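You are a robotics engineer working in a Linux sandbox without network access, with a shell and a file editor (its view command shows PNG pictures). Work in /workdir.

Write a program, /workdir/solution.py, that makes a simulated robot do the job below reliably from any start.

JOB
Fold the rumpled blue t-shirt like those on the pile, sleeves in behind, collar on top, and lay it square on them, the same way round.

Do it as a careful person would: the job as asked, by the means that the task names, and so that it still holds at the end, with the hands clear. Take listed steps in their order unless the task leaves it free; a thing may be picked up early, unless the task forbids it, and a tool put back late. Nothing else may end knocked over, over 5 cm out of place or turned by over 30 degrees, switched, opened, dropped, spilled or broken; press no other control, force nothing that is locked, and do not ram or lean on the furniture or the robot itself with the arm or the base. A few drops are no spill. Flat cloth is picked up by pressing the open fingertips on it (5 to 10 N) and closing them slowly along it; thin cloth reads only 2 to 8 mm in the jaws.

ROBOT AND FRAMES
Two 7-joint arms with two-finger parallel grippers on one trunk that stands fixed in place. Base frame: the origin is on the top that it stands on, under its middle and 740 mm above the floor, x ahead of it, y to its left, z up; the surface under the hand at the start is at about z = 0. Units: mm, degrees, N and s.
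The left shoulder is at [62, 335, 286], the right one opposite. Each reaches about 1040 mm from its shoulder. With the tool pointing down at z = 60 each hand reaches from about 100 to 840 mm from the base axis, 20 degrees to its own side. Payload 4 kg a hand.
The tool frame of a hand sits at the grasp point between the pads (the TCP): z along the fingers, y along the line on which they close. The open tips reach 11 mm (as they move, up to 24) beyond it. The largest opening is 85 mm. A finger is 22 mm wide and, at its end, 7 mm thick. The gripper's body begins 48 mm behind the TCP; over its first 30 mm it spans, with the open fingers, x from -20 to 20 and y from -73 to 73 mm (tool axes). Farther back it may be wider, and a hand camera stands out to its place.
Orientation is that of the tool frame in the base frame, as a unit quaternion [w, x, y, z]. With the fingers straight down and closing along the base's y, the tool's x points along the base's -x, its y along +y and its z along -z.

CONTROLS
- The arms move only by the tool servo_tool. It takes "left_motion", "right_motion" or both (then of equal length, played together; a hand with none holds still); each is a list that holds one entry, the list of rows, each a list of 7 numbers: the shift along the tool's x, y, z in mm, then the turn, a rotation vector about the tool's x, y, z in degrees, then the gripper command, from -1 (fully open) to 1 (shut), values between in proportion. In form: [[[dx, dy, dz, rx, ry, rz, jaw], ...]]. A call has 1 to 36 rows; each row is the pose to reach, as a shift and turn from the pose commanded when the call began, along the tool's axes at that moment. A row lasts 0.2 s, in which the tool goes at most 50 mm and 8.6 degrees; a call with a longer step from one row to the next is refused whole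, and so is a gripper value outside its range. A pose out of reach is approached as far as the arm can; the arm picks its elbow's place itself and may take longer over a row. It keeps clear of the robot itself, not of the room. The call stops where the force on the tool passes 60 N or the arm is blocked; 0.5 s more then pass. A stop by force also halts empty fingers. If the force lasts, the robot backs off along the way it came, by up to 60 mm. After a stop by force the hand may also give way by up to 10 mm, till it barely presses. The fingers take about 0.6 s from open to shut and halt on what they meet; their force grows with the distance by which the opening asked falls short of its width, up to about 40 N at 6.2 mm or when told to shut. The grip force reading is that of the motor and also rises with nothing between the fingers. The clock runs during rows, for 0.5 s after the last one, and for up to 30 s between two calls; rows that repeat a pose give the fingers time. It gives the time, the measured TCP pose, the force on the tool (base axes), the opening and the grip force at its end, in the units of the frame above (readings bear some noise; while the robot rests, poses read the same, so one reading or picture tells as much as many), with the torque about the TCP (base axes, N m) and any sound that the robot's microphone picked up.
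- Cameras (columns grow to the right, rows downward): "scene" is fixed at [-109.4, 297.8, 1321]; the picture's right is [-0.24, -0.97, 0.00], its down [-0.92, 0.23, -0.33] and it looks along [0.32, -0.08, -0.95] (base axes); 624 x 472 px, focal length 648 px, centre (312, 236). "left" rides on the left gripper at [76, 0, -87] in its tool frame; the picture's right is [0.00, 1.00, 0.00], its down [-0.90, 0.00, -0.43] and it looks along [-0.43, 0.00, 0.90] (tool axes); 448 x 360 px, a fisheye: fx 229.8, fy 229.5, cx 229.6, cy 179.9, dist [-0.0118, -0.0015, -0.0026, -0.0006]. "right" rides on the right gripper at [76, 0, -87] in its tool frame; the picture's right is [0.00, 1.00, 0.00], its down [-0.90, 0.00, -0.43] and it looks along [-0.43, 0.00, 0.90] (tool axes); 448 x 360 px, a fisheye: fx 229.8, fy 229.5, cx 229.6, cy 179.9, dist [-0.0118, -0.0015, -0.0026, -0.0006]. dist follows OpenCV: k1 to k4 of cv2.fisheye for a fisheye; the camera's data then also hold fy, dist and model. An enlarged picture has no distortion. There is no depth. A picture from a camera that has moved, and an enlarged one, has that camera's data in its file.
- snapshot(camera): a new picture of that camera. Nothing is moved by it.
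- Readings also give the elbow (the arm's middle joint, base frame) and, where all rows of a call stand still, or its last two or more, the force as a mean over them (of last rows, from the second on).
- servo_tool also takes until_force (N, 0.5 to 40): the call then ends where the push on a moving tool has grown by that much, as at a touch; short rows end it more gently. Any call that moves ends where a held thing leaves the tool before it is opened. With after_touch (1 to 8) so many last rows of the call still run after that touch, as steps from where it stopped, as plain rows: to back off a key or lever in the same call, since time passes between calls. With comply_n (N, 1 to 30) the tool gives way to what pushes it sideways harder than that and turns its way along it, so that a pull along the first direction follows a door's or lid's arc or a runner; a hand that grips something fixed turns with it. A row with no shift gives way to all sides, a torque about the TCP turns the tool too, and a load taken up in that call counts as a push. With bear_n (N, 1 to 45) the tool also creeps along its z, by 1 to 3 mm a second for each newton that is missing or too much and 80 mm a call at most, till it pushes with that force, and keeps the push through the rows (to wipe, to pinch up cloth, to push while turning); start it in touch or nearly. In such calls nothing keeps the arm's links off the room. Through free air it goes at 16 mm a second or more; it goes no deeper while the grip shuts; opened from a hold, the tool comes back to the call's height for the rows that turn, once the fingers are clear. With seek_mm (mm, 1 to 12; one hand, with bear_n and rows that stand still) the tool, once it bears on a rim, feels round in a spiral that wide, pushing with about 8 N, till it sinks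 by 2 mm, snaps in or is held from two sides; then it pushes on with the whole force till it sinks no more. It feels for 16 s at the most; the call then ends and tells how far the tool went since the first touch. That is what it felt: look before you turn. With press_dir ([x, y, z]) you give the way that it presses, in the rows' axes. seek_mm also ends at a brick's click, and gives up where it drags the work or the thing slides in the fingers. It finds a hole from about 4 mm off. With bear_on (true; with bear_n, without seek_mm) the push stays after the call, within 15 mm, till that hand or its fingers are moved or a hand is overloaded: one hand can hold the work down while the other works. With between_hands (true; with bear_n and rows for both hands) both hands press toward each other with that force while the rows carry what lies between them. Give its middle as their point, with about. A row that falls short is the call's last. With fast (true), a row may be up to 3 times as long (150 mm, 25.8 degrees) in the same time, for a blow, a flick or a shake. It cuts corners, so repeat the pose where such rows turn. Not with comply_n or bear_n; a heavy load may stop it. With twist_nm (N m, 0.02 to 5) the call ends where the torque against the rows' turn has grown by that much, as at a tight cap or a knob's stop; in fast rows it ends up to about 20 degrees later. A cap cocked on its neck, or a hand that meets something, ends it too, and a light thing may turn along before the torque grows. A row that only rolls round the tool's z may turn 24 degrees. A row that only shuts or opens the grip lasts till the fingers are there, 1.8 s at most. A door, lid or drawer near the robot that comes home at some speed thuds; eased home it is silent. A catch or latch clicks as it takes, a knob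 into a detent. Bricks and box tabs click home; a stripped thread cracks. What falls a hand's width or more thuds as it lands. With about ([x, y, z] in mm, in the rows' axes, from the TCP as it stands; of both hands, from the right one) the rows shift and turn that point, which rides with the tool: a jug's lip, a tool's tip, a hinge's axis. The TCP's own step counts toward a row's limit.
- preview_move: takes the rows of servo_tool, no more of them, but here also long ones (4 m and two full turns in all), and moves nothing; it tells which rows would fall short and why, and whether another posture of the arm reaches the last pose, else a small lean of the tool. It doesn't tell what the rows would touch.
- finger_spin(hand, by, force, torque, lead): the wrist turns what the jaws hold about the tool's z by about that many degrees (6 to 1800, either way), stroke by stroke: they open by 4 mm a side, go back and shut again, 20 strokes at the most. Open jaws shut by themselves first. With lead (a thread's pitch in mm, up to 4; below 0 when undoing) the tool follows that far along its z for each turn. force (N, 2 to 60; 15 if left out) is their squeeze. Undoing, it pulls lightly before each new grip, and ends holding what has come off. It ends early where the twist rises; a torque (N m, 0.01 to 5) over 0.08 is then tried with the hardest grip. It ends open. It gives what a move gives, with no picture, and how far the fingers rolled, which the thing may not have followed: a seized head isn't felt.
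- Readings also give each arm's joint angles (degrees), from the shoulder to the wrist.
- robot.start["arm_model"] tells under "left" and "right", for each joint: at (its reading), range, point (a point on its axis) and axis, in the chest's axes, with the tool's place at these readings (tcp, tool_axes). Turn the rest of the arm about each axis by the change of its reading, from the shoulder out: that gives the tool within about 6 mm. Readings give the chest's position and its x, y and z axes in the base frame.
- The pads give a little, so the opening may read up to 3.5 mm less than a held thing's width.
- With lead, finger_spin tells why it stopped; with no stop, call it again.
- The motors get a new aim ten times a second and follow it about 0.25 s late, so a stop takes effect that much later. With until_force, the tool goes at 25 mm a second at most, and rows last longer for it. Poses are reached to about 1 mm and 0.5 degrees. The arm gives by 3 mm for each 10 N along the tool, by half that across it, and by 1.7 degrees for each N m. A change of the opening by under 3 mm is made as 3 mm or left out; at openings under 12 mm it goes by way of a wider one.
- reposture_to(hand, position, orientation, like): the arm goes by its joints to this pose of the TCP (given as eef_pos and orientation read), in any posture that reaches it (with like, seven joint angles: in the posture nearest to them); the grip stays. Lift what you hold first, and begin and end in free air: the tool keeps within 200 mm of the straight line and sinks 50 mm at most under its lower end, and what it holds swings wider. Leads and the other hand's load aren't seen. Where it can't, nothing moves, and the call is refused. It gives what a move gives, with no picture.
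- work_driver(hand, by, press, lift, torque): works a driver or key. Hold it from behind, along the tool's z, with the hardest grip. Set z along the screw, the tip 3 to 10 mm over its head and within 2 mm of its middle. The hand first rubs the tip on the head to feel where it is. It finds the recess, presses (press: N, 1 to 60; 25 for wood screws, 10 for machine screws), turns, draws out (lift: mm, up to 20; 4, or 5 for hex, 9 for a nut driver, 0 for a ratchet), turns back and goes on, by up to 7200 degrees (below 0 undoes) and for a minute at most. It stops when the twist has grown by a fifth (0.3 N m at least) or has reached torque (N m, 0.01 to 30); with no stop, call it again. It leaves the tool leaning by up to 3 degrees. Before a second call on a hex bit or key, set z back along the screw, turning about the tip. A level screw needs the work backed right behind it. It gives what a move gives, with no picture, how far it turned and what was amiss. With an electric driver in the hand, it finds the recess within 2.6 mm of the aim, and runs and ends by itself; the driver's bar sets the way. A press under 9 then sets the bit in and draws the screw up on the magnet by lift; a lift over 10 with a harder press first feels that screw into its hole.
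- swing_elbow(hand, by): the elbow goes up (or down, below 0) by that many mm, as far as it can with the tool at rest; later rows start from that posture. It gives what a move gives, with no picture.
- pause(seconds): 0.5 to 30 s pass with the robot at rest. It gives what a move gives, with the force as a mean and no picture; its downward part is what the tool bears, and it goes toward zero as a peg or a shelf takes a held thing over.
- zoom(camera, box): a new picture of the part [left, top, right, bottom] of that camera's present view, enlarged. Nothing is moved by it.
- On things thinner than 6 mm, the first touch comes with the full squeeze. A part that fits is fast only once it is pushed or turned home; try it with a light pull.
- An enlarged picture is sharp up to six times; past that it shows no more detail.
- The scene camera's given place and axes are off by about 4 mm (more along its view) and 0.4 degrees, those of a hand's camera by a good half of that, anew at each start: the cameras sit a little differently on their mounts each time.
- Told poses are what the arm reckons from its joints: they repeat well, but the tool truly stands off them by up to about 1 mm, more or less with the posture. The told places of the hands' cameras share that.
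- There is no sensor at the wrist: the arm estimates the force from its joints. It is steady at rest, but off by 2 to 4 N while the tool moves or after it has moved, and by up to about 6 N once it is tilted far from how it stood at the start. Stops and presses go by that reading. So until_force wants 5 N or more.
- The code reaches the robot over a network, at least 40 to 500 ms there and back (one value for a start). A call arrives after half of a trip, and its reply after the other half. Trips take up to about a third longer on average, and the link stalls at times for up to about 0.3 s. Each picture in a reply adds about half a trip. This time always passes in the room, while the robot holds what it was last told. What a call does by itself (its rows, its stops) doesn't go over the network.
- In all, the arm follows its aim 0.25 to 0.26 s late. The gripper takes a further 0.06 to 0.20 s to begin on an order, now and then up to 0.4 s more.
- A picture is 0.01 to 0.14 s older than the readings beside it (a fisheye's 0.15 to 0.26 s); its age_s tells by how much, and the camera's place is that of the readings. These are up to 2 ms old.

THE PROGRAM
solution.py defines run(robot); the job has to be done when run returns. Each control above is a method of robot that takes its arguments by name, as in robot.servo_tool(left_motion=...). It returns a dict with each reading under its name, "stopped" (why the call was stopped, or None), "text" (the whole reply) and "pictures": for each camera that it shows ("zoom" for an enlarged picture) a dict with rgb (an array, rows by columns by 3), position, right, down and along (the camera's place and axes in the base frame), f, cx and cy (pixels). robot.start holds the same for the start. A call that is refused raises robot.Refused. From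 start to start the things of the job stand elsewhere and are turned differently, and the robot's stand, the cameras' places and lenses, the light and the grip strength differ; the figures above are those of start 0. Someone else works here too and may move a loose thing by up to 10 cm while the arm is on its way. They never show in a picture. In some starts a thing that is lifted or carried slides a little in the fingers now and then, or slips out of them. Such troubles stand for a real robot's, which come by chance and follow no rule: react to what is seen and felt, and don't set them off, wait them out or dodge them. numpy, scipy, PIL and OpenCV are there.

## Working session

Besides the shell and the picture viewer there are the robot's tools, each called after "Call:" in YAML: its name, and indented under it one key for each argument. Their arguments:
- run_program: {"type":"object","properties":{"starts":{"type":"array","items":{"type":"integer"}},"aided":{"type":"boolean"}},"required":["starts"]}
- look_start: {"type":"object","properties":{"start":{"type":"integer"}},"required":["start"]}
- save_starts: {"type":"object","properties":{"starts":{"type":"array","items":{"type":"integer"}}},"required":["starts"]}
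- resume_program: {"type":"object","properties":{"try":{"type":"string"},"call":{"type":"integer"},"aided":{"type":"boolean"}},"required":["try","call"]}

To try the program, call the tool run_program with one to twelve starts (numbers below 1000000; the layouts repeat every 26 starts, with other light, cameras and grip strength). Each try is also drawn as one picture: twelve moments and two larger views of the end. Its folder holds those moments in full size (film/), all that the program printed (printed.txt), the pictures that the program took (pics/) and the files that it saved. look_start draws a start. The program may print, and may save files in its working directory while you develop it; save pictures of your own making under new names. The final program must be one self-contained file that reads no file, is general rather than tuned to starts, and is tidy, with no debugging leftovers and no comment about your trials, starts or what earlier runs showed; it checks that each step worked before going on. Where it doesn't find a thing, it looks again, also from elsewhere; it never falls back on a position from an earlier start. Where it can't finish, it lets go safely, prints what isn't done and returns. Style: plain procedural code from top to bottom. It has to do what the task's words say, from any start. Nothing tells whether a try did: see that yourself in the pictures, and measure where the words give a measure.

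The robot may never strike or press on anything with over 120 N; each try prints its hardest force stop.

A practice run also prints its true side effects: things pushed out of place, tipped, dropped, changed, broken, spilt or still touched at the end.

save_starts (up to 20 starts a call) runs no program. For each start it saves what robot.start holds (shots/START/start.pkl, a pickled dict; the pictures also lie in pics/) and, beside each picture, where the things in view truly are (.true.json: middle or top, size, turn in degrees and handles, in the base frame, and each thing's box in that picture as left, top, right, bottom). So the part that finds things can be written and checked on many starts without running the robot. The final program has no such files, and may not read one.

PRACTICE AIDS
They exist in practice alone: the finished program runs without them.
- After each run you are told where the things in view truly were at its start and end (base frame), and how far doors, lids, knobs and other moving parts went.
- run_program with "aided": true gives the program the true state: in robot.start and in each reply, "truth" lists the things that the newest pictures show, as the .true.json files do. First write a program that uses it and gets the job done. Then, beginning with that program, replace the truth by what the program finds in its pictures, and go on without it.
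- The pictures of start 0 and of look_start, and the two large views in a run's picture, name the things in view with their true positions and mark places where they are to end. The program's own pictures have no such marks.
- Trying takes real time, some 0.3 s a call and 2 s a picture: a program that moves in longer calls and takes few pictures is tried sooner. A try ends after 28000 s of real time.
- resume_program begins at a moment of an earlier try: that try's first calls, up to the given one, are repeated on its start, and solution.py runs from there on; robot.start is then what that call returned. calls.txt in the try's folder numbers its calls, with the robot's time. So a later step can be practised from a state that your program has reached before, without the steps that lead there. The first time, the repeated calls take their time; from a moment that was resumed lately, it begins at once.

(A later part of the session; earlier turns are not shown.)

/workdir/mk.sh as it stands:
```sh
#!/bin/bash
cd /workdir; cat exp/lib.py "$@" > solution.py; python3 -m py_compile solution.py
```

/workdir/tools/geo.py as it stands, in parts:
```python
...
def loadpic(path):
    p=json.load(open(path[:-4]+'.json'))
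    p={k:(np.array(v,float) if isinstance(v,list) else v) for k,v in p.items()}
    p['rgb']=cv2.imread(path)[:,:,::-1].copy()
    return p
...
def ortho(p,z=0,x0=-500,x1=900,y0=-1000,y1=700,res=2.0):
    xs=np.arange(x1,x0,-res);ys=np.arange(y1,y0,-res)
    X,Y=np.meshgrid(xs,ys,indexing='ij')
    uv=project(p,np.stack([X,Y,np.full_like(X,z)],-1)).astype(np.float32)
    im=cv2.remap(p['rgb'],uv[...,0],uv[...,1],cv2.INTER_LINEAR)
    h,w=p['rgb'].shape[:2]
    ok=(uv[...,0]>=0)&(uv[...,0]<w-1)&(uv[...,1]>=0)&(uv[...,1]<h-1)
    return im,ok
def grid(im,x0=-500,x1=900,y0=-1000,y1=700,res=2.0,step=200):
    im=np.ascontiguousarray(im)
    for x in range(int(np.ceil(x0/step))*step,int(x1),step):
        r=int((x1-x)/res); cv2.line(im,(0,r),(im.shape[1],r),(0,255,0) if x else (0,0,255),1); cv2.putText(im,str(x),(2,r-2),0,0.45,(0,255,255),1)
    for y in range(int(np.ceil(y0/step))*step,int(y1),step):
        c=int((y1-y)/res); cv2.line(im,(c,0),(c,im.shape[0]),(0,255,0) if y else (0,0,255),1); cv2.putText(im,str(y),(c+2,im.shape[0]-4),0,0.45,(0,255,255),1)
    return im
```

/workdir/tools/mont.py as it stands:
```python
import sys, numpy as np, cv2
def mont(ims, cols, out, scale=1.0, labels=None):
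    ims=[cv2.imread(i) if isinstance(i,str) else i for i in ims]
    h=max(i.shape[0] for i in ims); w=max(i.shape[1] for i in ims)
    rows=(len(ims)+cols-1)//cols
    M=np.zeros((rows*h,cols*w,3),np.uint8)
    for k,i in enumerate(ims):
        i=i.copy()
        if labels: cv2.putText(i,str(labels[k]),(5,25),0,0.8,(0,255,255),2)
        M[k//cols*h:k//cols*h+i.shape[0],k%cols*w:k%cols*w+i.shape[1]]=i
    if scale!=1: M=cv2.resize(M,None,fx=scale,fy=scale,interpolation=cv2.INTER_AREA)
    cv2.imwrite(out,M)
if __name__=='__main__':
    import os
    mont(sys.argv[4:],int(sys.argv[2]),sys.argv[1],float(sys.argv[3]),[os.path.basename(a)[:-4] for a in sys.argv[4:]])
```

```bash
cd /workdir; python3 - <<'E'
import pickle,json
for i in [2,28,54,4,30,56,10,36,62,17,43,69]:
    s=pickle.load(open(f'shots/{i}/start.pkl','rb')); p=s['pictures']['scene']
    t=json.load(open(f'shots/{i}/pics/000_scene.true.json'))['things']
    print(i,p['position'],p['f'],s['right_eef_pos'],[(x['centre'],x.get('yaw')) for x in t][:2],t[0]['own_corners'][3])
E
```

```text
2 [  19.8 -246.3 1327.1] 648.4 [455.5, -599.4, 297.3] [([332.0, -387.0, 45.0], None), ([383.0, 169.0, 29.0], 104.0)] [207.0, -390.0, 1.0]
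28 [ 449.7 -302.5  975.4] 648.4 [378.9, -477.2, 341.6] [([332.0, -387.0, 45.0], None), ([383.0, 169.0, 29.0], 104.0)] [207.0, -390.0, 1.0]
54 [ 464.2 -184.2  884.7] 648.4 [387.7, -448.7, 325.4] [([332.0, -387.0, 45.0], None), ([383.0, 169.0, 29.0], 104.0)] [207.0, -390.0, 1.0]
4 [ 135.6 -153.2  966.3] 648.4 [420.2, -467.4, 381.9] [([402.0, -306.0, 45.0], None), ([377.0, 154.0, 29.0], 95.0)] [277.0, -317.0, 1.0]
30 [ 594.8 -243.8  912.1] 648.4 [422.8, -463.5, 357.0] [([402.0, -306.0, 45.0], None), ([377.0, 154.0, 29.0], 95.0)] [277.0, -317.0, 1.0]
56 [ 378.2 -339.2 1016.7] 648.4 [376.6, -572.9, 354.1] [([402.0, -306.0, 45.0], None), ([377.0, 154.0, 29.0], 95.0)] [277.0, -317.0, 1.0]
10 [ 332.2 -209.8 1017.2] 641.3 [460.4, -571.1, 311.9] [([349.0, -368.0, 45.0], None), ([379.0, 175.0, 29.0], 98.0)] [223.0, -375.0, 1.0]
36 [ 146.9 -266.  1019.4] 648.4 [419.4, -614.6, 339.2] [([349.0, -368.0, 45.0], None), ([379.0, 175.0, 29.0], 98.0)] [223.0, -375.0, 1.0]
62 [ 204.8 -350.7 1013. ] 648.4 [420.1, -624.2, 296.1] [([349.0, -368.0, 45.0], None), ([379.0, 175.0, 29.0], 98.0)] [223.0, -375.0, 1.0]
17 [ 140.6 -182.1  941.3] 636.0 [386.7, -493.8, 375.0] [([392.0, -363.0, 45.0], None), ([370.0, 181.0, 29.0], 101.0)] [279.0, -418.0, 1.0]
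43 [ 385.8 -430.5  975.1] 648.4 [438.0, -585.5, 337.4] [([392.0, -363.0, 45.0], None), ([370.0, 180.0, 29.0], 101.0)] [279.0, -418.0, 1.0]
69 [ 138.1 -160.2  938.1] 648.4 [405.1, -478.4, 361.4] [([392.0, -363.0, 45.0], None), ([370.0, 180.0, 29.0], 101.0)] [279.0, -418.0, 1.0]
```

```bash
cd /workdir; cat > exp/lib.py <<'E'
import time, json, pickle, traceback
import numpy as np, cv2
from scipy.spatial.transform import Rotation as Rot
HANDS=('left','right')
SH={'left':np.array([60.,330]),'right':np.array([60.,-330])}
class S: pass
def log(*a):
    with open('log.txt','a') as f: print(*a,file=f)
def ri(a): return np.round(np.array(a,float)).astype(int).tolist()
def quat(q): return Rot.from_quat([q[1],q[2],q[3],q[0]]).as_matrix()
def Rz(a): return Rot.from_euler('z',a,degrees=True).as_matrix()
def unit(a): return np.array([np.cos(np.radians(a)),np.sin(np.radians(a)),0])
def ang(d): return np.degrees(np.arctan2(d[1],d[0]))
def wrap(a,m=360): return (a+m/2)%m-m/2
def heading(h,p): return ang(np.array(p[:2])-SH[h])
def other(h): return 'left' if h=='right' else 'right'
TILTS=np.arange(0,100,0.5)
def tilt_for(h,p):
    r=np.linalg.norm(np.array(p[:2])-SH[h]); t=np.radians(TILTS)
    a=r-310*np.sin(t); b=p[2]+310*np.cos(t)-286; d=np.hypot(a,b)
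    j4=np.arccos(np.clip((d*d-421**2-314**2)/(2*421*314),-1,1))
    j2=np.arctan2(a,b)-np.arctan2(314*np.sin(j4),421+314*np.cos(j4))
    bad=np.maximum(d-700,0)+np.maximum(np.degrees(np.pi-t-j2-j4)-100,0)*5
    return TILTS[np.argmin(bad)]
def orient(h,p,yaw,lean=None):
    R=Rz(yaw)@np.diag([1.,-1,-1])
    v=tilt_for(h,p)*unit(heading(h,p))
    if lean is not None: v=v+lean
    return Rot.from_rotvec([v[1],-v[0],0],degrees=True).as_matrix()@R
def near_yaw(h,p,yaw): return heading(h,p)+wrap(yaw-heading(h,p),180)
def init(robot):
    S.robot=robot; S.last=robot.start; S.cmd={}; S.st={}; S.t0=time.time(); S.n=0
    for h in HANDS:
        p,R=S.cmd[h]=meas(h); o=S.last[h+'_opening']
        z=R[:,2]; ax=np.cross([0,0,-1],z); s=np.linalg.norm(ax)
        R0=Rot.from_rotvec(-ax/max(s,1e-9)*np.arctan2(s,-z[2])).as_matrix()@R
        S.st[h]=np.r_[p,ang(R0[:,0]),1.0 if o<25 else 1-2*min(o,85)/85,0,0]
def meas(h): return np.array(S.last[h+'_eef_pos'],float),quat(S.last[h+'_orientation'])
def note(r,tag=''):
    S.last={**S.last,**r}; S.n+=1
    k=ri(shirt()) if S.last.get('truth') and any(t['name']=='blue t-shirt' for t in S.last['truth']) else ''
    log(S.n,tag,'t',r.get('t'),'real %.0f'%(time.time()-S.t0),r.get('stopped') or '',*[f"{h[0]}{ri(S.last[h+'_eef_pos'])} f{ri(S.last[h+'_contact_force'])} o{S.last[h+'_opening']} J{ri(S.last[h+'_joint angles'])}" for h in HANDS],'K',k)
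def play(paths,tag='',**kw):
    n=len(next(iter(paths.values())))
    for i in range(0,n,36):
        args={}
        for h,p in paths.items():
            p0,R0=S.cmd[h]
            args[h+'_motion']=[[[*map(float,R0.T@(q-p0)),*map(float,Rot.from_matrix(R0.T@R).as_rotvec(degrees=True)),float(j)] for q,R,j in p[i:i+36]]]
        r=S.robot.servo_tool(**args,**kw); note(r,tag)
        for h,p in paths.items():
            q,R,j=p[i:i+36][-1]; m=meas(h)
            off=np.linalg.norm(m[0]-q)>6 or Rot.from_matrix(m[1].T@R).magnitude()>0.05
            if off and not kw.get('bear_n'): log('   OFF',h,ri(m[0]-q),round(np.degrees(Rot.from_matrix(m[1].T@R).magnitude()),1),[l for l in r['text'].split('\n') if 'row' in l])
            S.cmd[h]=m if (off or r['stopped'] or kw.get('bear_n')) else (q,R)
        if r['stopped']: break
    return r
def pose(h,s): return s[:3],orient(h,s[:3],s[3],np.r_[s[5:7],0]),s[4]
def move(*legs,step=48,tag='',**kw):
    # leg: {hand:(pos,yaw,jaw,lean)}, None keeps
    hs=[h for h in HANDS if any(h in l for l in legs)]
    cur={h:S.st[h].copy() for h in hs}; paths={h:[] for h in hs}
    fast=max([step]+[l.get('step',0) for l in legs])>49
    for h in hs:
        p,R,_=pose(h,cur[h]); p0,R0=S.cmd[h]
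        if np.linalg.norm(p-p0)>6 or Rot.from_matrix(R0.T@R).magnitude()>0.02:
            n=int(max(np.linalg.norm(p-p0)/40,np.degrees(Rot.from_matrix(R0.T@R).magnitude())/7))+1
            rv=Rot.from_matrix(R0.T@R).as_rotvec()
            paths[h]=[(p0+(p-p0)*t,R0@Rot.from_rotvec(rv*t).as_matrix(),cur[h][4]) for t in np.arange(1,n+1)/n]
    n=max(len(p) for p in paths.values())
    for h in hs: paths[h]+=[pose(h,cur[h])]*(n-len(paths[h]))
    for l in legs:
        nxt={}; ts=np.linspace(0,1,41); cost=np.full(40,l.get('n',1)/40-1e-9); st=l.get('step',step)
        for h in hs:
            g=tuple(l.get(h,()))+(None,)*4; s=cur[h].copy()
            if g[0] is not None: s[:3]=g[0]
            if g[1] is not None: s[3]=g[1]
            if g[2] is not None: s[4]=g[2]
            if g[3] is not None: s[5:7]=g[3][:2]
            nxt[h]=s
            Rs=Rot.from_matrix([pose(h,cur[h]+(s-cur[h])*t)[1] for t in ts])
            cost=np.maximum(cost,np.maximum(np.linalg.norm(s[:3]-cur[h][:3])/40/st,np.degrees((Rs[:-1].inv()*Rs[1:]).magnitude())/(14 if fast else 7.3)))
        cum=np.r_[0,np.cumsum(cost)]; n=int(np.ceil(cum[-1]))
        for h in hs: paths[h]+=[pose(h,cur[h]+(nxt[h]-cur[h])*t) for t in np.interp(np.arange(1,n+1)/n*cum[-1],cum,ts)]
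        cur=nxt
    if fast: kw['fast']=True
    r=play(paths,tag,**kw)
    for h in hs:
        S.st[h]=cur[h]
        if r['stopped'] or kw.get('bear_n'): S.st[h][:3]=S.cmd[h][0]
    return r
def snap(c,tag=''):
    r=S.robot.snapshot(camera=c); S.n+=1; log(S.n,'snap',c,tag); return r['pictures'][c]
def repost(h,p,yaw):
    p=np.array(p,float); R=orient(h,p,yaw); q=Rot.from_matrix(R).as_quat(); hd=heading(h,p); sg=-1 if h=='left' else 1
    r=S.robot.reposture_to(hand=h,position=[float(x) for x in p],orientation=[float(q[3]),*map(float,q[:3])],like=[float(sg*hd),5,0,95,0,80,0]); note(r,'repost '+h); S.cmd[h]=(p,R); S.st[h]=np.r_[p,yaw,-1,0,0]
def shirt():
    t=[t for t in S.last['truth'] if t['name']=='blue t-shirt'][0]
    return np.array(t['own_corners']+[t['neck']])
def project(p,P):
    d=np.asarray(P,float)-p['position']
    x=d@p['right'];y=d@p['down'];z=d@p['along']
    if p.get('model')=='fisheye':
        r=np.hypot(x,y)+1e-9; th=np.arctan2(r,z); k=p['dist']; t2=th*th
        td=th*(1+t2*(k[0]+t2*(k[1]+t2*(k[2]+t2*k[3])))); td=np.where(th<1.3,td,10)
        return np.stack([p['cx']+p['f']*td*x/r,p['cy']+p['fy']*td*y/r],-1)
    z=np.where(z>1,z,1e-3)
    return np.stack([p['cx']+p['f']*x/z,p['cy']+p['f']*y/z],-1)
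def jaw(o): return 1-2*o/85
def at(p,z): return np.array([p[0],p[1],z],float)
def run(robot):
    init(robot)
    try: main(robot)
    except Exception: log(traceback.format_exc()); print('EXC',traceback.format_exc()[-300:])
E
cat > exp/e3.py <<'E'
KEYS=[19.8,449.7,464.2,135.6,594.8,378.2,332.2,146.9,204.8,140.6,385.8,138.1]
def pinch(targets,mode,extra=None):
    # targets: hand -> (xy, closing direction)
    o={0:85,1:50,2:50}[mode]; zt={85:11,50:20}[o]
    up={h:(at(p,110),near_yaw(h,p,d+90),jaw(o)) for h,(p,d) in targets.items()}
    move({**up,'step':90},{h:(at(p,zt+14),) for h,(p,d) in targets.items()},{**{h:(at(p,zt+(2 if mode<2 else 0)),) for h,(p,d) in targets.items()},'step':10},tag='down')
    if mode<2:
        for h in targets: move({h:(),'n':3},{h:(None,None,1),'n':7},tag='pinch',bear_n=7)
    else:
        move({**{h:(at(p,23),None,jaw(20)) for h,(p,d) in targets.items()},'n':3},{**{h:(at(p,24),None,1) for h,(p,d) in targets.items()},'n':3},tag='pinch')
def tail(pic,d,z=4):
    xs,ys=np.meshgrid(np.arange(130,640,3.),np.arange(-600,-15,3.),indexing='ij')
    uv=project(pic,np.stack([xs,ys,xs*0+z],-1)).astype(np.float32)
    im=cv2.remap(pic['rgb'],uv[...,0],uv[...,1],cv2.INTER_LINEAR).astype(float)
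    m=((im[...,2]-im[...,0])/(im.sum(-1)+30)>0.08).astype(np.uint8)
    m=cv2.morphologyEx(m,cv2.MORPH_OPEN,np.ones((3,3)))
    n,lab,st,_=cv2.connectedComponentsWithStats(m); m=lab==1+np.argmax(st[1:,4])
    P=np.stack([xs[m],ys[m]],1); s=P@unit(d)[:2]
    return P[s>s.max()-40].mean(0)
def main(robot):
    lane=int(np.argmin(np.abs(np.array(KEYS)-robot.start['pictures']['scene']['position'][0]))); mode=lane%3; log('lane',lane)
    c=np.array([t for t in robot.start['truth'] if t['name']=='blue t-shirt'][0]['centre'])
    repost('left',[400,50,330],-40); repost('right',at(c,250),0)
    move({'right':(at(c,[100,85,112,100][lane//3]),)},{'right':(None,None,1),'n':3},tag='grab')
    move({'right':(at(c,250),)},{'right':([400,-200,620],),'step':80},{'right':([400,-170,430],),'step':80},{'right':([400,-460,170],)},tag='lift+lay')
    p=tail(snap('left'),90); snap('scene'); log('tail',ri(p))
    pinch({'left':(p,0 if lane%2 else 90)},mode)
    move({'right':(None,None,-1),'n':3,'left':(at(p,80),)},{'right':([380,-560,400],),'left':(at(p,300),),'step':70},{'left':([470,-300,800],),'right':([330,-560,350],-90),'step':70},{'n':2},tag='lift')
    snap('right')
    move({'left':([380,-40,500],)},tag='lay')
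    move({'right':([420,-430,330],-90)},tag='look')
    p=tail(snap('right'),-75); snap('scene'); log('tail',ri(p))
    pinch({'right':(p,15 if lane%2 else 105)},mode)
    move({'right':(at(p,150),)},{'right':([260,-600,570],),'left':([260,-20,570],),'step':70},tag='raise')
    for k in range(8):
        w=310+12*k
        r=move({'right':([260,-310-w,570],),'left':([260,-310+w,570],)},{'n':1},tag='stretch')
        if (r['right_contact_force'][1]-r['left_contact_force'][1])/2>5: break
    snap('scene')
    move({'right':([200,-380-w,470],),'left':([200,-380+w,470],)},{'right':([610,-380-w,60],),'left':([610,-380+w,60],)},{'left':(None,None,-1),'right':(None,None,-1),'n':3},{'right':([560,-700,330],-30),'left':([500,100,330],-30),'step':80},tag='lay')
    snap('scene')
    move({'right':([480,-380,450],0),'step':90},tag='look'); snap('right')
E
./mk.sh exp/e3.py
cat > tools/fake.py <<'E'
# kinematics-free dry run: catches exceptions and over-long rows
import sys,pickle,json,numpy as np,os
from scipy.spatial.transform import Rotation as Rot
class Refused(Exception): pass
class R:
    Refused=Refused
    def __init__(s,i):
        s.start=pickle.load(open(f'/workdir/shots/{i}/start.pkl','rb')); s.start['truth']=json.load(open(f'/workdir/shots/{i}/pics/000_scene.true.json'))['things']; s.s=dict(s.start)
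    def servo_tool(s,fast=False,**kw):
        for h in ('left','right'):
            if h+'_motion' in kw:
                rows=np.array(kw[h+'_motion'][0]); assert len(rows)<=36
                a=np.vstack([np.zeros(7),rows]); k=3 if fast else 1
                assert np.linalg.norm(np.diff(a[:,:3],axis=0),axis=1).max()<=50*k
                r=Rot.from_rotvec(a[:,3:6],degrees=True); assert np.degrees((r[:-1].inv()*r[1:]).magnitude()).max()<=8.6*k
                q=s.s[h+'_orientation']; R0=Rot.from_quat([*q[1:],q[0]])
                s.s[h+'_eef_pos']=(s.s[h+'_eef_pos']+R0.apply(rows[-1,:3])).tolist(); q=(R0*r[-1]).as_quat(); s.s[h+'_orientation']=[q[3],*q[:3]]
        s.s['t']+=0.2*len(rows)+0.7
        return dict(s.s)
    def reposture_to(s,hand,position,orientation,like=None):
        s.s[hand+'_eef_pos']=position; s.s[hand+'_orientation']=orientation; return dict(s.s)
    def snapshot(s,camera): return {'pictures':{camera:s.start['pictures']['scene']}}
sys.path.insert(0,'/workdir'); import solution
os.chdir('/tmp'); open('log.txt','w'); solution.run(R(int(sys.argv[1]))); print(''.join(l[:95].rstrip()+'\n' for l in open('log.txt')))
E
python3 tools/fake.py 4
```

```text
lane 3
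1 repost left t 0.0 real 0  l[400, 50, 330] f[0, 0, 0] o85.3 J[36, 30, -7, 52, 4, 98, 138] r[42
2 repost right t 0.0 real 0  l[400, 50, 330] f[0, 0, 0] o85.3 J[36, 30, -7, 52, 4, 98, 138] r[4
3 grab t 2.1 real 0  l[400, 50, 330] f[0, 0, 0] o85.3 J[36, 30, -7, 52, 4, 98, 138] r[402, -306
4 lift+lay t 7.0 real 0  l[400, 50, 330] f[0, 0, 0] o85.3 J[36, 30, -7, 52, 4, 98, 138] r[400,
5 snap left
6 snap scene
tail [359, -193]
7 down t 9.3 real 0  l[359, -193, 13] f[0, 0, 0] o85.3 J[36, 30, -7, 52, 4, 98, 138] r[400, -46
8 pinch t 12.0 real 0  l[359, -193, 13] f[0, 0, 0] o85.3 J[36, 30, -7, 52, 4, 98, 138] r[400, -
9 lift t 16.1 real 0  l[470, -300, 800] f[0, 0, 0] o85.3 J[36, 30, -7, 52, 4, 98, 138] r[330, -
10 snap right
11 lay t 19.0 real 0  l[380, -40, 500] f[0, 0, 0] o85.3 J[36, 30, -7, 52, 4, 98, 138] r[330, -5
12 look t 20.5 real 0  l[380, -40, 500] f[0, 0, 0] o85.3 J[36, 30, -7, 52, 4, 98, 138] r[420, -
13 snap right
14 snap scene
tail [439, -411]
15 down t 22.6 real 0  l[380, -40, 500] f[0, 0, 0] o85.3 J[36, 30, -7, 52, 4, 98, 138] r[439, -
16 pinch t 25.3 real 0  l[380, -40, 500] f[0, 0, 0] o85.3 J[36, 30, -7, 52, 4, 98, 138] r[439,
17 raise t 28.200000000000003 real 0  l[260, -20, 570] f[0, 0, 0] o85.3 J[36, 30, -7, 52, 4, 98
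18 stretch t 29.300000000000004 real 0  l[260, 0, 570] f[0, 0, 0] o85.3 J[36, 30, -7, 52, 4, 98
19 stretch t 30.400000000000006 real 0  l[260, 12, 570] f[0, 0, 0] o85.3 J[36, 30, -7, 52, 4, 9
20 stretch t 31.500000000000007 real 0  l[260, 24, 570] f[0, 0, 0] o85.3 J[36, 30, -7, 52, 4, 9
21 stretch t 32.60000000000001 real 0  l[260, 36, 570] f[0, 0, 0] o85.3 J[36, 30, -7, 52, 4, 98
22 stretch t 33.70000000000001 real 0  l[260, 48, 570] f[0, 0, 0] o85.3 J[36, 30, -7, 52, 4, 98
23 stretch t 34.80000000000001 real 0  l[260, 60, 570] f[0, 0, 0] o85.3 J[36, 30, -7, 52, 4, 98
24 stretch t 36.10000000000001 real 0  l[260, 72, 570] f[0, 0, 0] o85.3 J[36, 30, -7, 52, 4, 98
25 stretch t 37.20000000000001 real 0  l[260, 84, 570] f[0, 0, 0] o85.3 J[36, 30, -7, 52, 4, 98
26 snap scene
27 lay t 42.70000000000001 real 0  l[500, 100, 330] f[0, 0, 0] o85.3 J[36, 30, -7, 52, 4, 98, 1
28 snap scene
29 look t 44.20000000000001 real 0  l[500, 100, 330] f[0, 0, 0] o85.3 J[36, 30, -7, 52, 4, 98,
30 snap right
```

```bash
cd /workdir; sed -i "s/repost('left',\[400,50,330\],-40)/repost('left',[400,80,330],-60)/" exp/e3.py; ./mk.sh exp/e3.py
```

```text
(no output)
```

Call:
run_program:
  starts: [2,28,54,4,30,56,10,36,62,17,43,69]
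  aided: true

```text
start 2: the program ran to its end; ended at 84 s after 28 calls; force stops 0; side effects: none; picture: runs/007_start2/film.png
truly, at the start (base frame, mm): blue t-shirt middle [332.0, -387.0, 45.0], its own corners (two of the hem, then the upper outer ends) [[344.0, -389.0, 55.0], [320.0, -302.0, 2.0], [347.0, -365.0, 1.0], [207.0, -390.0, 1.0]], the middle of its top edge [294.0, -384.0, 4.0], 13% lying open; folded blue t-shirt middle [383.0, 169.0, 29.0], turned 104.0 degrees; folded blue t-shirt middle [371.0, 158.0, 9.0], turned 101.0 degrees
truly, at the end (base frame, mm): blue t-shirt middle [509.0, -358.0, 5.0], its own corners (two of the hem, then the upper outer ends) [[619.0, -766.0, 2.0], [388.0, -429.0, 9.0], [648.0, -4.0, -11.0], [238.0, -503.0, 1.0]], the middle of its top edge [338.0, -156.0, 2.0], 64% lying open; folded blue t-shirt middle [383.0, 169.0, 29.0], turned 104.0 degrees; folded blue t-shirt middle [371.0, 158.0, 9.0], turned 101.0 degrees

start 28: the program ran to its end; ended at 84 s after 30 calls; force stops 0; side effects: none; picture: runs/007_start28/film.png
truly, at the start (base frame, mm): blue t-shirt middle [332.0, -387.0, 45.0], its own corners (two of the hem, then the upper outer ends) [[344.0, -389.0, 55.0], [320.0, -302.0, 2.0], [347.0, -365.0, 1.0], [207.0, -390.0, 1.0]], the middle of its top edge [294.0, -383.0, 4.0], 13% lying open; folded blue t-shirt middle [383.0, 169.0, 29.0], turned 104.0 degrees; folded blue t-shirt middle [371.0, 158.0, 9.0], turned 101.0 degrees
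truly, at the end (base frame, mm): blue t-shirt middle [471.0, -347.0, 5.0], its own corners (two of the hem, then the upper outer ends) [[631.0, -754.0, 3.0], [349.0, -430.0, 7.0], [609.0, 18.0, 12.0], [236.0, -508.0, 1.0]], the middle of its top edge [293.0, -161.0, 2.0], 65% lying open; folded blue t-shirt middle [383.0, 169.0, 29.0], turned 104.0 degrees; folded blue t-shirt middle [371.0, 158.0, 9.0], turned 101.0 degrees

start 54: the program ran to its end; ended at 88 s after 27 calls; force stops 0; side effects: none; picture: runs/007_start54/film.png
truly, at the start (base frame, mm): blue t-shirt middle [332.0, -387.0, 45.0], its own corners (two of the hem, then the upper outer ends) [[344.0, -389.0, 55.0], [320.0, -302.0, 2.0], [347.0, -365.0, 1.0], [207.0, -390.0, 1.0]], the middle of its top edge [294.0, -384.0, 4.0], 13% lying open; folded blue t-shirt middle [383.0, 169.0, 29.0], turned 104.0 degrees; folded blue t-shirt middle [371.0, 158.0, 9.0], turned 101.0 degrees
truly, at the end (base frame, mm): blue t-shirt middle [485.0, -391.0, 4.0], its own corners (two of the hem, then the upper outer ends) [[626.0, -794.0, -5.0], [350.0, -448.0, 11.0], [645.0, -35.0, 5.0], [222.0, -526.0, 1.0]], the middle of its top edge [312.0, -189.0, 2.0], 66% lying open; folded blue t-shirt middle [383.0, 169.0, 29.0], turned 104.0 degrees; folded blue t-shirt middle [371.0, 158.0, 9.0], turned 101.0 degrees

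start 4: the program ran to its end; ended at 80 s after 30 calls; force stops 0; side effects: none; picture: runs/007_start4/film.png
truly, at the start (base frame, mm): blue t-shirt middle [402.0, -306.0, 45.0], its own corners (two of the hem, then the upper outer ends) [[414.0, -306.0, 55.0], [384.0, -221.0, 2.0], [415.0, -282.0, 1.0], [277.0, -317.0, 1.0]], the middle of its top edge [364.0, -304.0, 4.0], 13% lying open; folded blue t-shirt middle [377.0, 154.0, 29.0], turned 95.0 degrees; folded blue t-shirt middle [362.0, 145.0, 9.0], turned 92.0 degrees
truly, at the end (base frame, mm): blue t-shirt middle [488.0, -381.0, 6.0], its own corners (two of the hem, then the upper outer ends) [[600.0, -774.0, 12.0], [351.0, -456.0, 19.0], [632.0, -22.0, 24.0], [207.0, -524.0, 1.0]], the middle of its top edge [334.0, -183.0, 2.0], 63% lying open; folded blue t-shirt middle [377.0, 154.0, 29.0], turned 95.0 degrees; folded blue t-shirt middle [362.0, 145.0, 9.0], turned 92.0 degrees

start 30: the program ran to its end; ended at 68 s after 30 calls; force stops 0; side effects: none; picture: runs/007_start30/film.png
truly, at the start (base frame, mm): blue t-shirt middle [402.0, -306.0, 45.0], its own corners (two of the hem, then the upper outer ends) [[414.0, -306.0, 55.0], [384.0, -221.0, 2.0], [415.0, -282.0, 1.0], [277.0, -317.0, 1.0]], the middle of its top edge [364.0, -304.0, 4.0], 13% lying open; folded blue t-shirt middle [377.0, 154.0, 29.0], turned 95.0 degrees; folded blue t-shirt middle [362.0, 145.0, 9.0], turned 92.0 degrees
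truly, at the end (base frame, mm): blue t-shirt middle [495.0, -397.0, 6.0], its own corners (two of the hem, then the upper outer ends) [[335.0, -326.0, 10.0], [617.0, 5.0, 2.0], [255.0, -259.0, 1.0], [609.0, -763.0, 11.0]], the middle of its top edge [358.0, -601.0, 2.0], 58% lying open; folded blue t-shirt middle [377.0, 154.0, 29.0], turned 95.0 degrees; folded blue t-shirt middle [362.0, 145.0, 9.0], turned 92.0 degrees

start 56: the program ran to its end; ended at 80 s after 29 calls; force stops 0; side effects: none; picture: runs/007_start56/film.png
truly, at the start (base frame, mm): blue t-shirt middle [402.0, -306.0, 45.0], its own corners (two of the hem, then the upper outer ends) [[414.0, -306.0, 55.0], [384.0, -221.0, 2.0], [415.0, -282.0, 1.0], [277.0, -317.0, 1.0]], the middle of its top edge [364.0, -304.0, 4.0], 13% lying open; folded blue t-shirt middle [377.0, 154.0, 29.0], turned 95.0 degrees; folded blue t-shirt middle [362.0, 145.0, 9.0], turned 92.0 degrees
truly, at the end (base frame, mm): blue t-shirt middle [520.0, -386.0, 6.0], its own corners (two of the hem, then the upper outer ends) [[250.0, -226.0, 5.0], [610.0, 17.0, 7.0], [379.0, -385.0, 1.0], [410.0, -698.0, 10.0]], the middle of its top edge [629.0, -644.0, 3.0], 57% lying open; folded blue t-shirt middle [377.0, 154.0, 29.0], turned 95.0 degrees; folded blue t-shirt middle [362.0, 145.0, 9.0], turned 92.0 degrees

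start 10: the program ran to its end; ended at 46 s after 8 calls; force stops 0; side effects: crew shirt is still touched; picture: runs/007_start10/film.png
truly, at the start (base frame, mm): blue t-shirt middle [349.0, -368.0, 45.0], its own corners (two of the hem, then the upper outer ends) [[361.0, -369.0, 55.0], [334.0, -283.0, 2.0], [362.0, -345.0, 1.0], [223.0, -375.0, 1.0]], the middle of its top edge [310.0, -365.0, 4.0], 13% lying open; folded blue t-shirt middle [379.0, 175.0, 29.0], turned 98.0 degrees; folded blue t-shirt middle [365.0, 160.0, 9.0], turned 95.0 degrees
truly, at the end (base frame, mm): blue t-shirt middle [406.0, -327.0, 53.0], its own corners (two of the hem, then the upper outer ends) [[397.0, -390.0, 79.0], [346.0, -158.0, 2.0], [481.0, -195.0, 1.0], [382.0, -357.0, 1.0]], the middle of its top edge [375.0, -212.0, 32.0], 16% lying open; folded blue t-shirt middle [365.0, 160.0, 9.0], turned 95.0 degrees; folded blue t-shirt middle [379.0, 175.0, 29.0], turned 98.0 degrees
EXC .servo_tool(**args,**kw); note(r,tag)
           ~~~~~~~~~~~~^^
Refused: the controller broke the call off; the robot may have moved

start 36: the program ran to its end; ended at 86 s after 30 calls; force stops 0; side effects: none; picture: runs/007_start36/film.png
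truly, at the start (base frame, mm): blue t-shirt middle [349.0, -368.0, 45.0], its own corners (two of the hem, then the upper outer ends) [[361.0, -369.0, 55.0], [334.0, -283.0, 2.0], [362.0, -345.0, 1.0], [223.0, -375.0, 1.0]], the middle of its top edge [310.0, -365.0, 4.0], 13% lying open; folded blue t-shirt middle [379.0, 175.0, 29.0], turned 98.0 degrees; folded blue t-shirt middle [365.0, 160.0, 9.0], turned 95.0 degrees
truly, at the end (base frame, mm): blue t-shirt middle [487.0, -375.0, 6.0], its own corners (two of the hem, then the upper outer ends) [[632.0, -796.0, 8.0], [361.0, -427.0, 19.0], [648.0, -64.0, 11.0], [204.0, -513.0, 1.0]], the middle of its top edge [313.0, -170.0, 12.0], 63% lying open; folded blue t-shirt middle [379.0, 175.0, 29.0], turned 98.0 degrees; folded blue t-shirt middle [365.0, 160.0, 9.0], turned 95.0 degrees

start 62: the program ran to its end; ended at 88 s after 30 calls; force stops 0; side effects: none; picture: runs/007_start62/film.png
truly, at the start (base frame, mm): blue t-shirt middle [349.0, -368.0, 45.0], its own corners (two of the hem, then the upper outer ends) [[361.0, -369.0, 55.0], [334.0, -283.0, 2.0], [362.0, -345.0, 1.0], [223.0, -375.0, 1.0]], the middle of its top edge [310.0, -365.0, 4.0], 13% lying open; folded blue t-shirt middle [379.0, 175.0, 29.0], turned 98.0 degrees
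truly, at the end (base frame, mm): blue t-shirt middle [423.0, -6.0, 33.0], its own corners (two of the hem, then the upper outer ends) [[241.0, 37.0, 17.0], [569.0, 33.0, 56.0], [535.0, 63.0, 66.0], [245.0, 85.0, 58.0]], the middle of its top edge [550.0, 19.0, 39.0], 19% lying open; folded blue t-shirt middle [379.0, 175.0, 29.0], turned 98.0 degrees; folded blue t-shirt middle [365.0, 160.0, 9.0], turned 95.0 degrees

start 17: the program ran to its end; ended at 73 s after 24 calls; force stops 0; side effects: none; picture: runs/007_start17/film.png
truly, at the start (base frame, mm): blue t-shirt middle [392.0, -363.0, 45.0], its own corners (two of the hem, then the upper outer ends) [[404.0, -360.0, 55.0], [346.0, -291.0, 1.0], [396.0, -337.0, 1.0], [279.0, -418.0, 1.0]], the middle of its top edge [356.0, -376.0, 4.0], 13% lying open; folded blue t-shirt middle [370.0, 181.0, 29.0], turned 101.0 degrees; folded blue t-shirt middle [357.0, 167.0, 9.0], turned 99.0 degrees
truly, at the end (base frame, mm): blue t-shirt middle [565.0, -476.0, 21.0], its own corners (two of the hem, then the upper outer ends) [[611.0, -726.0, 17.0], [474.0, -581.0, 35.0], [646.0, -191.0, 34.0], [549.0, -697.0, 8.0]], the middle of its top edge [480.0, -377.0, 2.0], 29% lying open; folded blue t-shirt middle [370.0, 181.0, 29.0], turned 101.0 degrees; folded blue t-shirt middle [357.0, 167.0, 9.0], turned 99.0 degrees

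start 43: the program ran to its end; ended at 74 s after 23 calls; force stops 0; side effects: none; picture: runs/007_start43/film.png
truly, at the start (base frame, mm): blue t-shirt middle [392.0, -363.0, 45.0], its own corners (two of the hem, then the upper outer ends) [[404.0, -360.0, 55.0], [346.0, -291.0, 1.0], [396.0, -337.0, 1.0], [279.0, -418.0, 1.0]], the middle of its top edge [356.0, -376.0, 4.0], 13% lying open; folded blue t-shirt middle [370.0, 180.0, 29.0], turned 101.0 degrees; folded blue t-shirt middle [357.0, 167.0, 9.0], turned 99.0 degrees
truly, at the end (base frame, mm): blue t-shirt middle [489.0, -415.0, 6.0], its own corners (two of the hem, then the upper outer ends) [[515.0, -747.0, 14.0], [420.0, -527.0, 9.0], [644.0, -72.0, 10.0], [295.0, -525.0, 1.0]], the middle of its top edge [308.0, -206.0, 2.0], 65% lying open; folded blue t-shirt middle [370.0, 180.0, 29.0], turned 101.0 degrees; folded blue t-shirt middle [357.0, 167.0, 9.0], turned 99.0 degrees

start 69: the program ran to its end; ended at 76 s after 29 calls; force stops 0; side effects: none; picture: runs/007_start69/film.png
truly, at the start (base frame, mm): blue t-shirt middle [392.0, -363.0, 45.0], its own corners (two of the hem, then the upper outer ends) [[404.0, -360.0, 55.0], [346.0, -291.0, 1.0], [396.0, -337.0, 1.0], [279.0, -418.0, 1.0]], the middle of its top edge [356.0, -376.0, 4.0], 13% lying open; folded blue t-shirt middle [370.0, 180.0, 29.0], turned 101.0 degrees
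truly, at the end (base frame, mm): blue t-shirt middle [507.0, -412.0, 7.0], its own corners (two of the hem, then the upper outer ends) [[331.0, -327.0, 11.0], [597.0, -63.0, 2.0], [245.0, -258.0, 8.0], [616.0, -763.0, 1.0]], the middle of its top edge [370.0, -601.0, 2.0], 56% lying open; folded blue t-shirt middle [370.0, 180.0, 29.0], turned 101.0 degrees; folded blue t-shirt middle [357.0, 167.0, 9.0], turned 99.0 degrees
```

```bash
cd /workdir; ls runs; ls runs/007_start4
```

```text
002_start1
004_start4
005_start10
005_start17
005_start2
005_start4
007_start10
007_start17
007_start2
007_start28
007_start30
007_start36
007_start4
007_start43
007_start54
007_start56
007_start62
007_start69
calls.txt
film
film.png
log.txt
pics
printed.txt
solution.py
```

```bash
cd /workdir; cat > tools/lg.sh <<'E'
#!/bin/bash
# short log: drop joints and truth
sed -E 's/ J\[[^]]*\]//g; s/ K .*//; s/, /,/g' "$@"
E
chmod +x tools/lg.sh; sed -E 's/ K .*//; s/, /,/g' runs/007_start54/log.txt | cut -c1-260; for s in 2 28 4 30 56 10 36 62 17 43 69; do echo $s $(grep -E "^[0-9]+ (lift\+lay|pinch|look)" runs/007_start$s/log.txt | awk '{print $2,$4,$6}' | tr '\n' ' ') $(grep raise runs/007_start$s/log.txt | grep -oE " o[0-9.]+" | tr '\n' ' '); done
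python3 -c "
import sys,glob; sys.path.insert(0,'tools')
from mont import mont
from geo import *
ims=[];L=[]
for s in [2,28,54,4,30,56,36,62,17,43,69]:
    f=sorted(glob.glob(f'runs/007_start{s}/pics/*right.png'))[-1]
    im,ok=ortho(loadpic(f),3,50,700,-850,100,2); ims.append(grid(im[:,:,::-1],50,700,-850,100,2)); L.append(s)
mont(ims,4,'view/a.png',1,L)
"
```

```text
lane 2
1 repost left t 6.7 real 7  l[400,80,330] f[1,0,-2] o85.0 J[24,16,-16,84,4,80,20] r[388,-449,325] f[0,0,0] o85.0 J[48,19,91,99,-19,82,-134]
2 repost right t 15.1 real 17  l[400,80,330] f[1,0,-2] o85.0 J[24,16,-16,84,4,80,20] r[332,-387,250] f[1,1,0] o85.0 J[-11,0,1,118,0,62,12]
3 grab t 28.1 real 468  l[400,80,330] f[1,0,-2] o85.0 J[24,16,-16,84,4,80,20] r[332,-387,100] f[0,1,2] o7.3 J[-11,18,1,134,-1,28,13]
4 lift+lay t 33.6 real 662  l[400,80,330] f[1,0,-2] o85.0 J[24,16,-16,84,4,80,20] r[400,-461,170] f[1,1,0] o6.6 J[-22,18,0,114,0,49,21]
5 snap left 
6 snap scene 
tail [440,-138]
7 down t 37.3 real 767  l[440,-140,24] f[-1,0,7] o50.4 J[63,58,26,71,-27,56,-33] r[400,-460,170] f[1,1,0] o6.6 J[-21,18,0,114,0,49,21]
8 pinch t 44.9 real 993  l[441,-140,29] f[0,-1,4] o6.3 J[63,57,26,71,-27,57,-33] r[400,-460,170] f[1,1,0] o6.6 J[-21,18,0,114,0,49,21]
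9 lift t 49.8 real 1179  l[470,-300,800] f[0,1,-1] o4.9 J[70,24,31,38,-29,36,-44] r[330,-560,350] f[3,-1,1] o85.0 J[-27,6,15,93,-2,82,-47]
10 snap right 
11 lay t 53.4 real 1281  l[380,-40,500] f[2,0,0] o4.5 J[69,19,35,51,-14,100,-40] r[330,-560,350] f[3,0,1] o85.0 J[-27,6,15,93,-2,82,-47]
12 look t 55.2 real 1321  l[380,-40,500] f[1,1,-1] o4.5 J[69,19,35,52,-14,100,-40] r[420,-430,329] f[0,1,0] o85.0 J[-11,9,5,93,-1,78,-73]
13 snap right 
14 snap scene 
tail [508,-295]
15 down t 59.4 real 1422  l[380,-40,500] f[-1,1,0] o4.5 J[69,19,35,51,-14,100,-40] r[508,-292,26] f[-2,3,15] o51.1 J[-6,43,-15,105,17,34,-4]
   OFF right [0,2,6] 0.7 []
16 pinch t 67.2 real 1695  l[380,-40,500] f[0,1,-1] o4.5 J[69,19,35,51,-14,100,-40] r[513,-298,31] f[0,-2,25] o8.4 J[-5,42,-14,105,18,34,-5]
   OFF right [5,-3,7] 0.8 []
17 raise t 70.7 real 1777  l[259,-20,570] f[0,-1,-2] o4.5 J[86,3,28,58,-2,100,-58] r[261,-598,560] f[1,0,-2] o7.3 J[-50,-6,2,68,1,99,68]
   OFF right [1,2,-10] 0.8 []
18 stretch t 72.1 real 1792  l[260,0,570] f[0,-1,-3] o4.5 J[85,0,28,60,0,100,-58] r[261,-620,570] f[1,2,0] o7.3 J[-51,-4,4,64,0,100,70]
19 stretch t 73.4 real 1805  l[260,12,569] f[0,-1,-1] o4.5 J[85,-2,27,62,0,99,-58] r[260,-631,570] f[1,2,-1] o7.3 J[-52,-2,5,63,0,100,71]
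20 stretch t 74.7 real 1819  l[260,23,570] f[0,-1,-2] o4.5 J[86,-3,26,63,2,99,-58] r[261,-643,570] f[1,3,0] o7.3 J[-52,-2,5,62,0,99,72]
21 stretch t 75.9 real 1834  l[260,36,570] f[0,-4,-2] o4.5 J[85,-5,26,65,3,99,-58] r[261,-654,570] f[1,4,0] o7.3 J[-52,0,6,61,0,99,74]
22 stretch t 77.2 real 1847  l[259,47,570] f[0,-5,-2] o4.5 J[85,-6,25,66,4,100,-58] r[260,-666,570] f[1,6,-1] o7.3 J[-53,2,7,59,0,100,75]
23 snap scene 
24 lay t 84.8 real 1920  l[500,100,330] f[0,0,-1] o85.0 J[42,26,25,70,-11,86,11] r[561,-700,329] f[0,0,0] o85.0 J[-33,44,12,37,-8,96,10]
25 snap scene 
26 look t 87.8 real 1923  l[500,100,330] f[0,0,-1] o85.0 J[42,26,25,70,-11,86,11] r[481,-380,449] f[1,1,0] o85.0 J[-5,14,2,64,0,99,7]
27 snap right 
2 lift+lay 26.1 430 pinch 38.6 863 look 49.3 1168 pinch 63.2 1508 look 84.0 1832 o6.5 o5.8
28 lift+lay 26.8 468 pinch 38.8 840 look 49.0 1115 pinch 60.2 1419 look 83.5 1853 o3.9 o3.7
4 lift+lay 25.9 498 pinch 34.7 783 look 45.0 1059 pinch 57.5 1355 look 79.5 1806 o4.3 o6.0
30 lift+lay 23.9 433 pinch 31.8 660 look 41.4 889 pinch 47.3 991 look 67.8 1386 o3.6 o3.6
56 lift+lay 25.4 507 pinch 35.4 838 look 46.4 1076 pinch 56.9 1310 look 79.3 1767 o3.5 o4.1
10 lift+lay 28.2 460
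36 lift+lay 32.8 703 pinch 43.4 1012 look 53.3 1288 pinch 63.5 1514 look 85.3 1843 o1.6 o4.0
62 lift+lay 33.4 621 pinch 44.9 948 look 55.0 1251 pinch 62.2 1447 look 87.5 1826 o6.8 o0.0
17 lift+lay 30.4 612 pinch 38.7 870 look 48.7 1158 pinch 56.7 1413 look 72.0 1828 o4.5 o10.4
43 lift+lay 29.1 596 pinch 35.6 807 look 46.4 1113 pinch 59.1 1520 look 73.2 1764 o4.5 o4.5
69 lift+lay 24.8 404 pinch 35.7 774 look 45.4 1022 pinch 55.2 1252 look 75.8 1720 o4.0 o3.6
```

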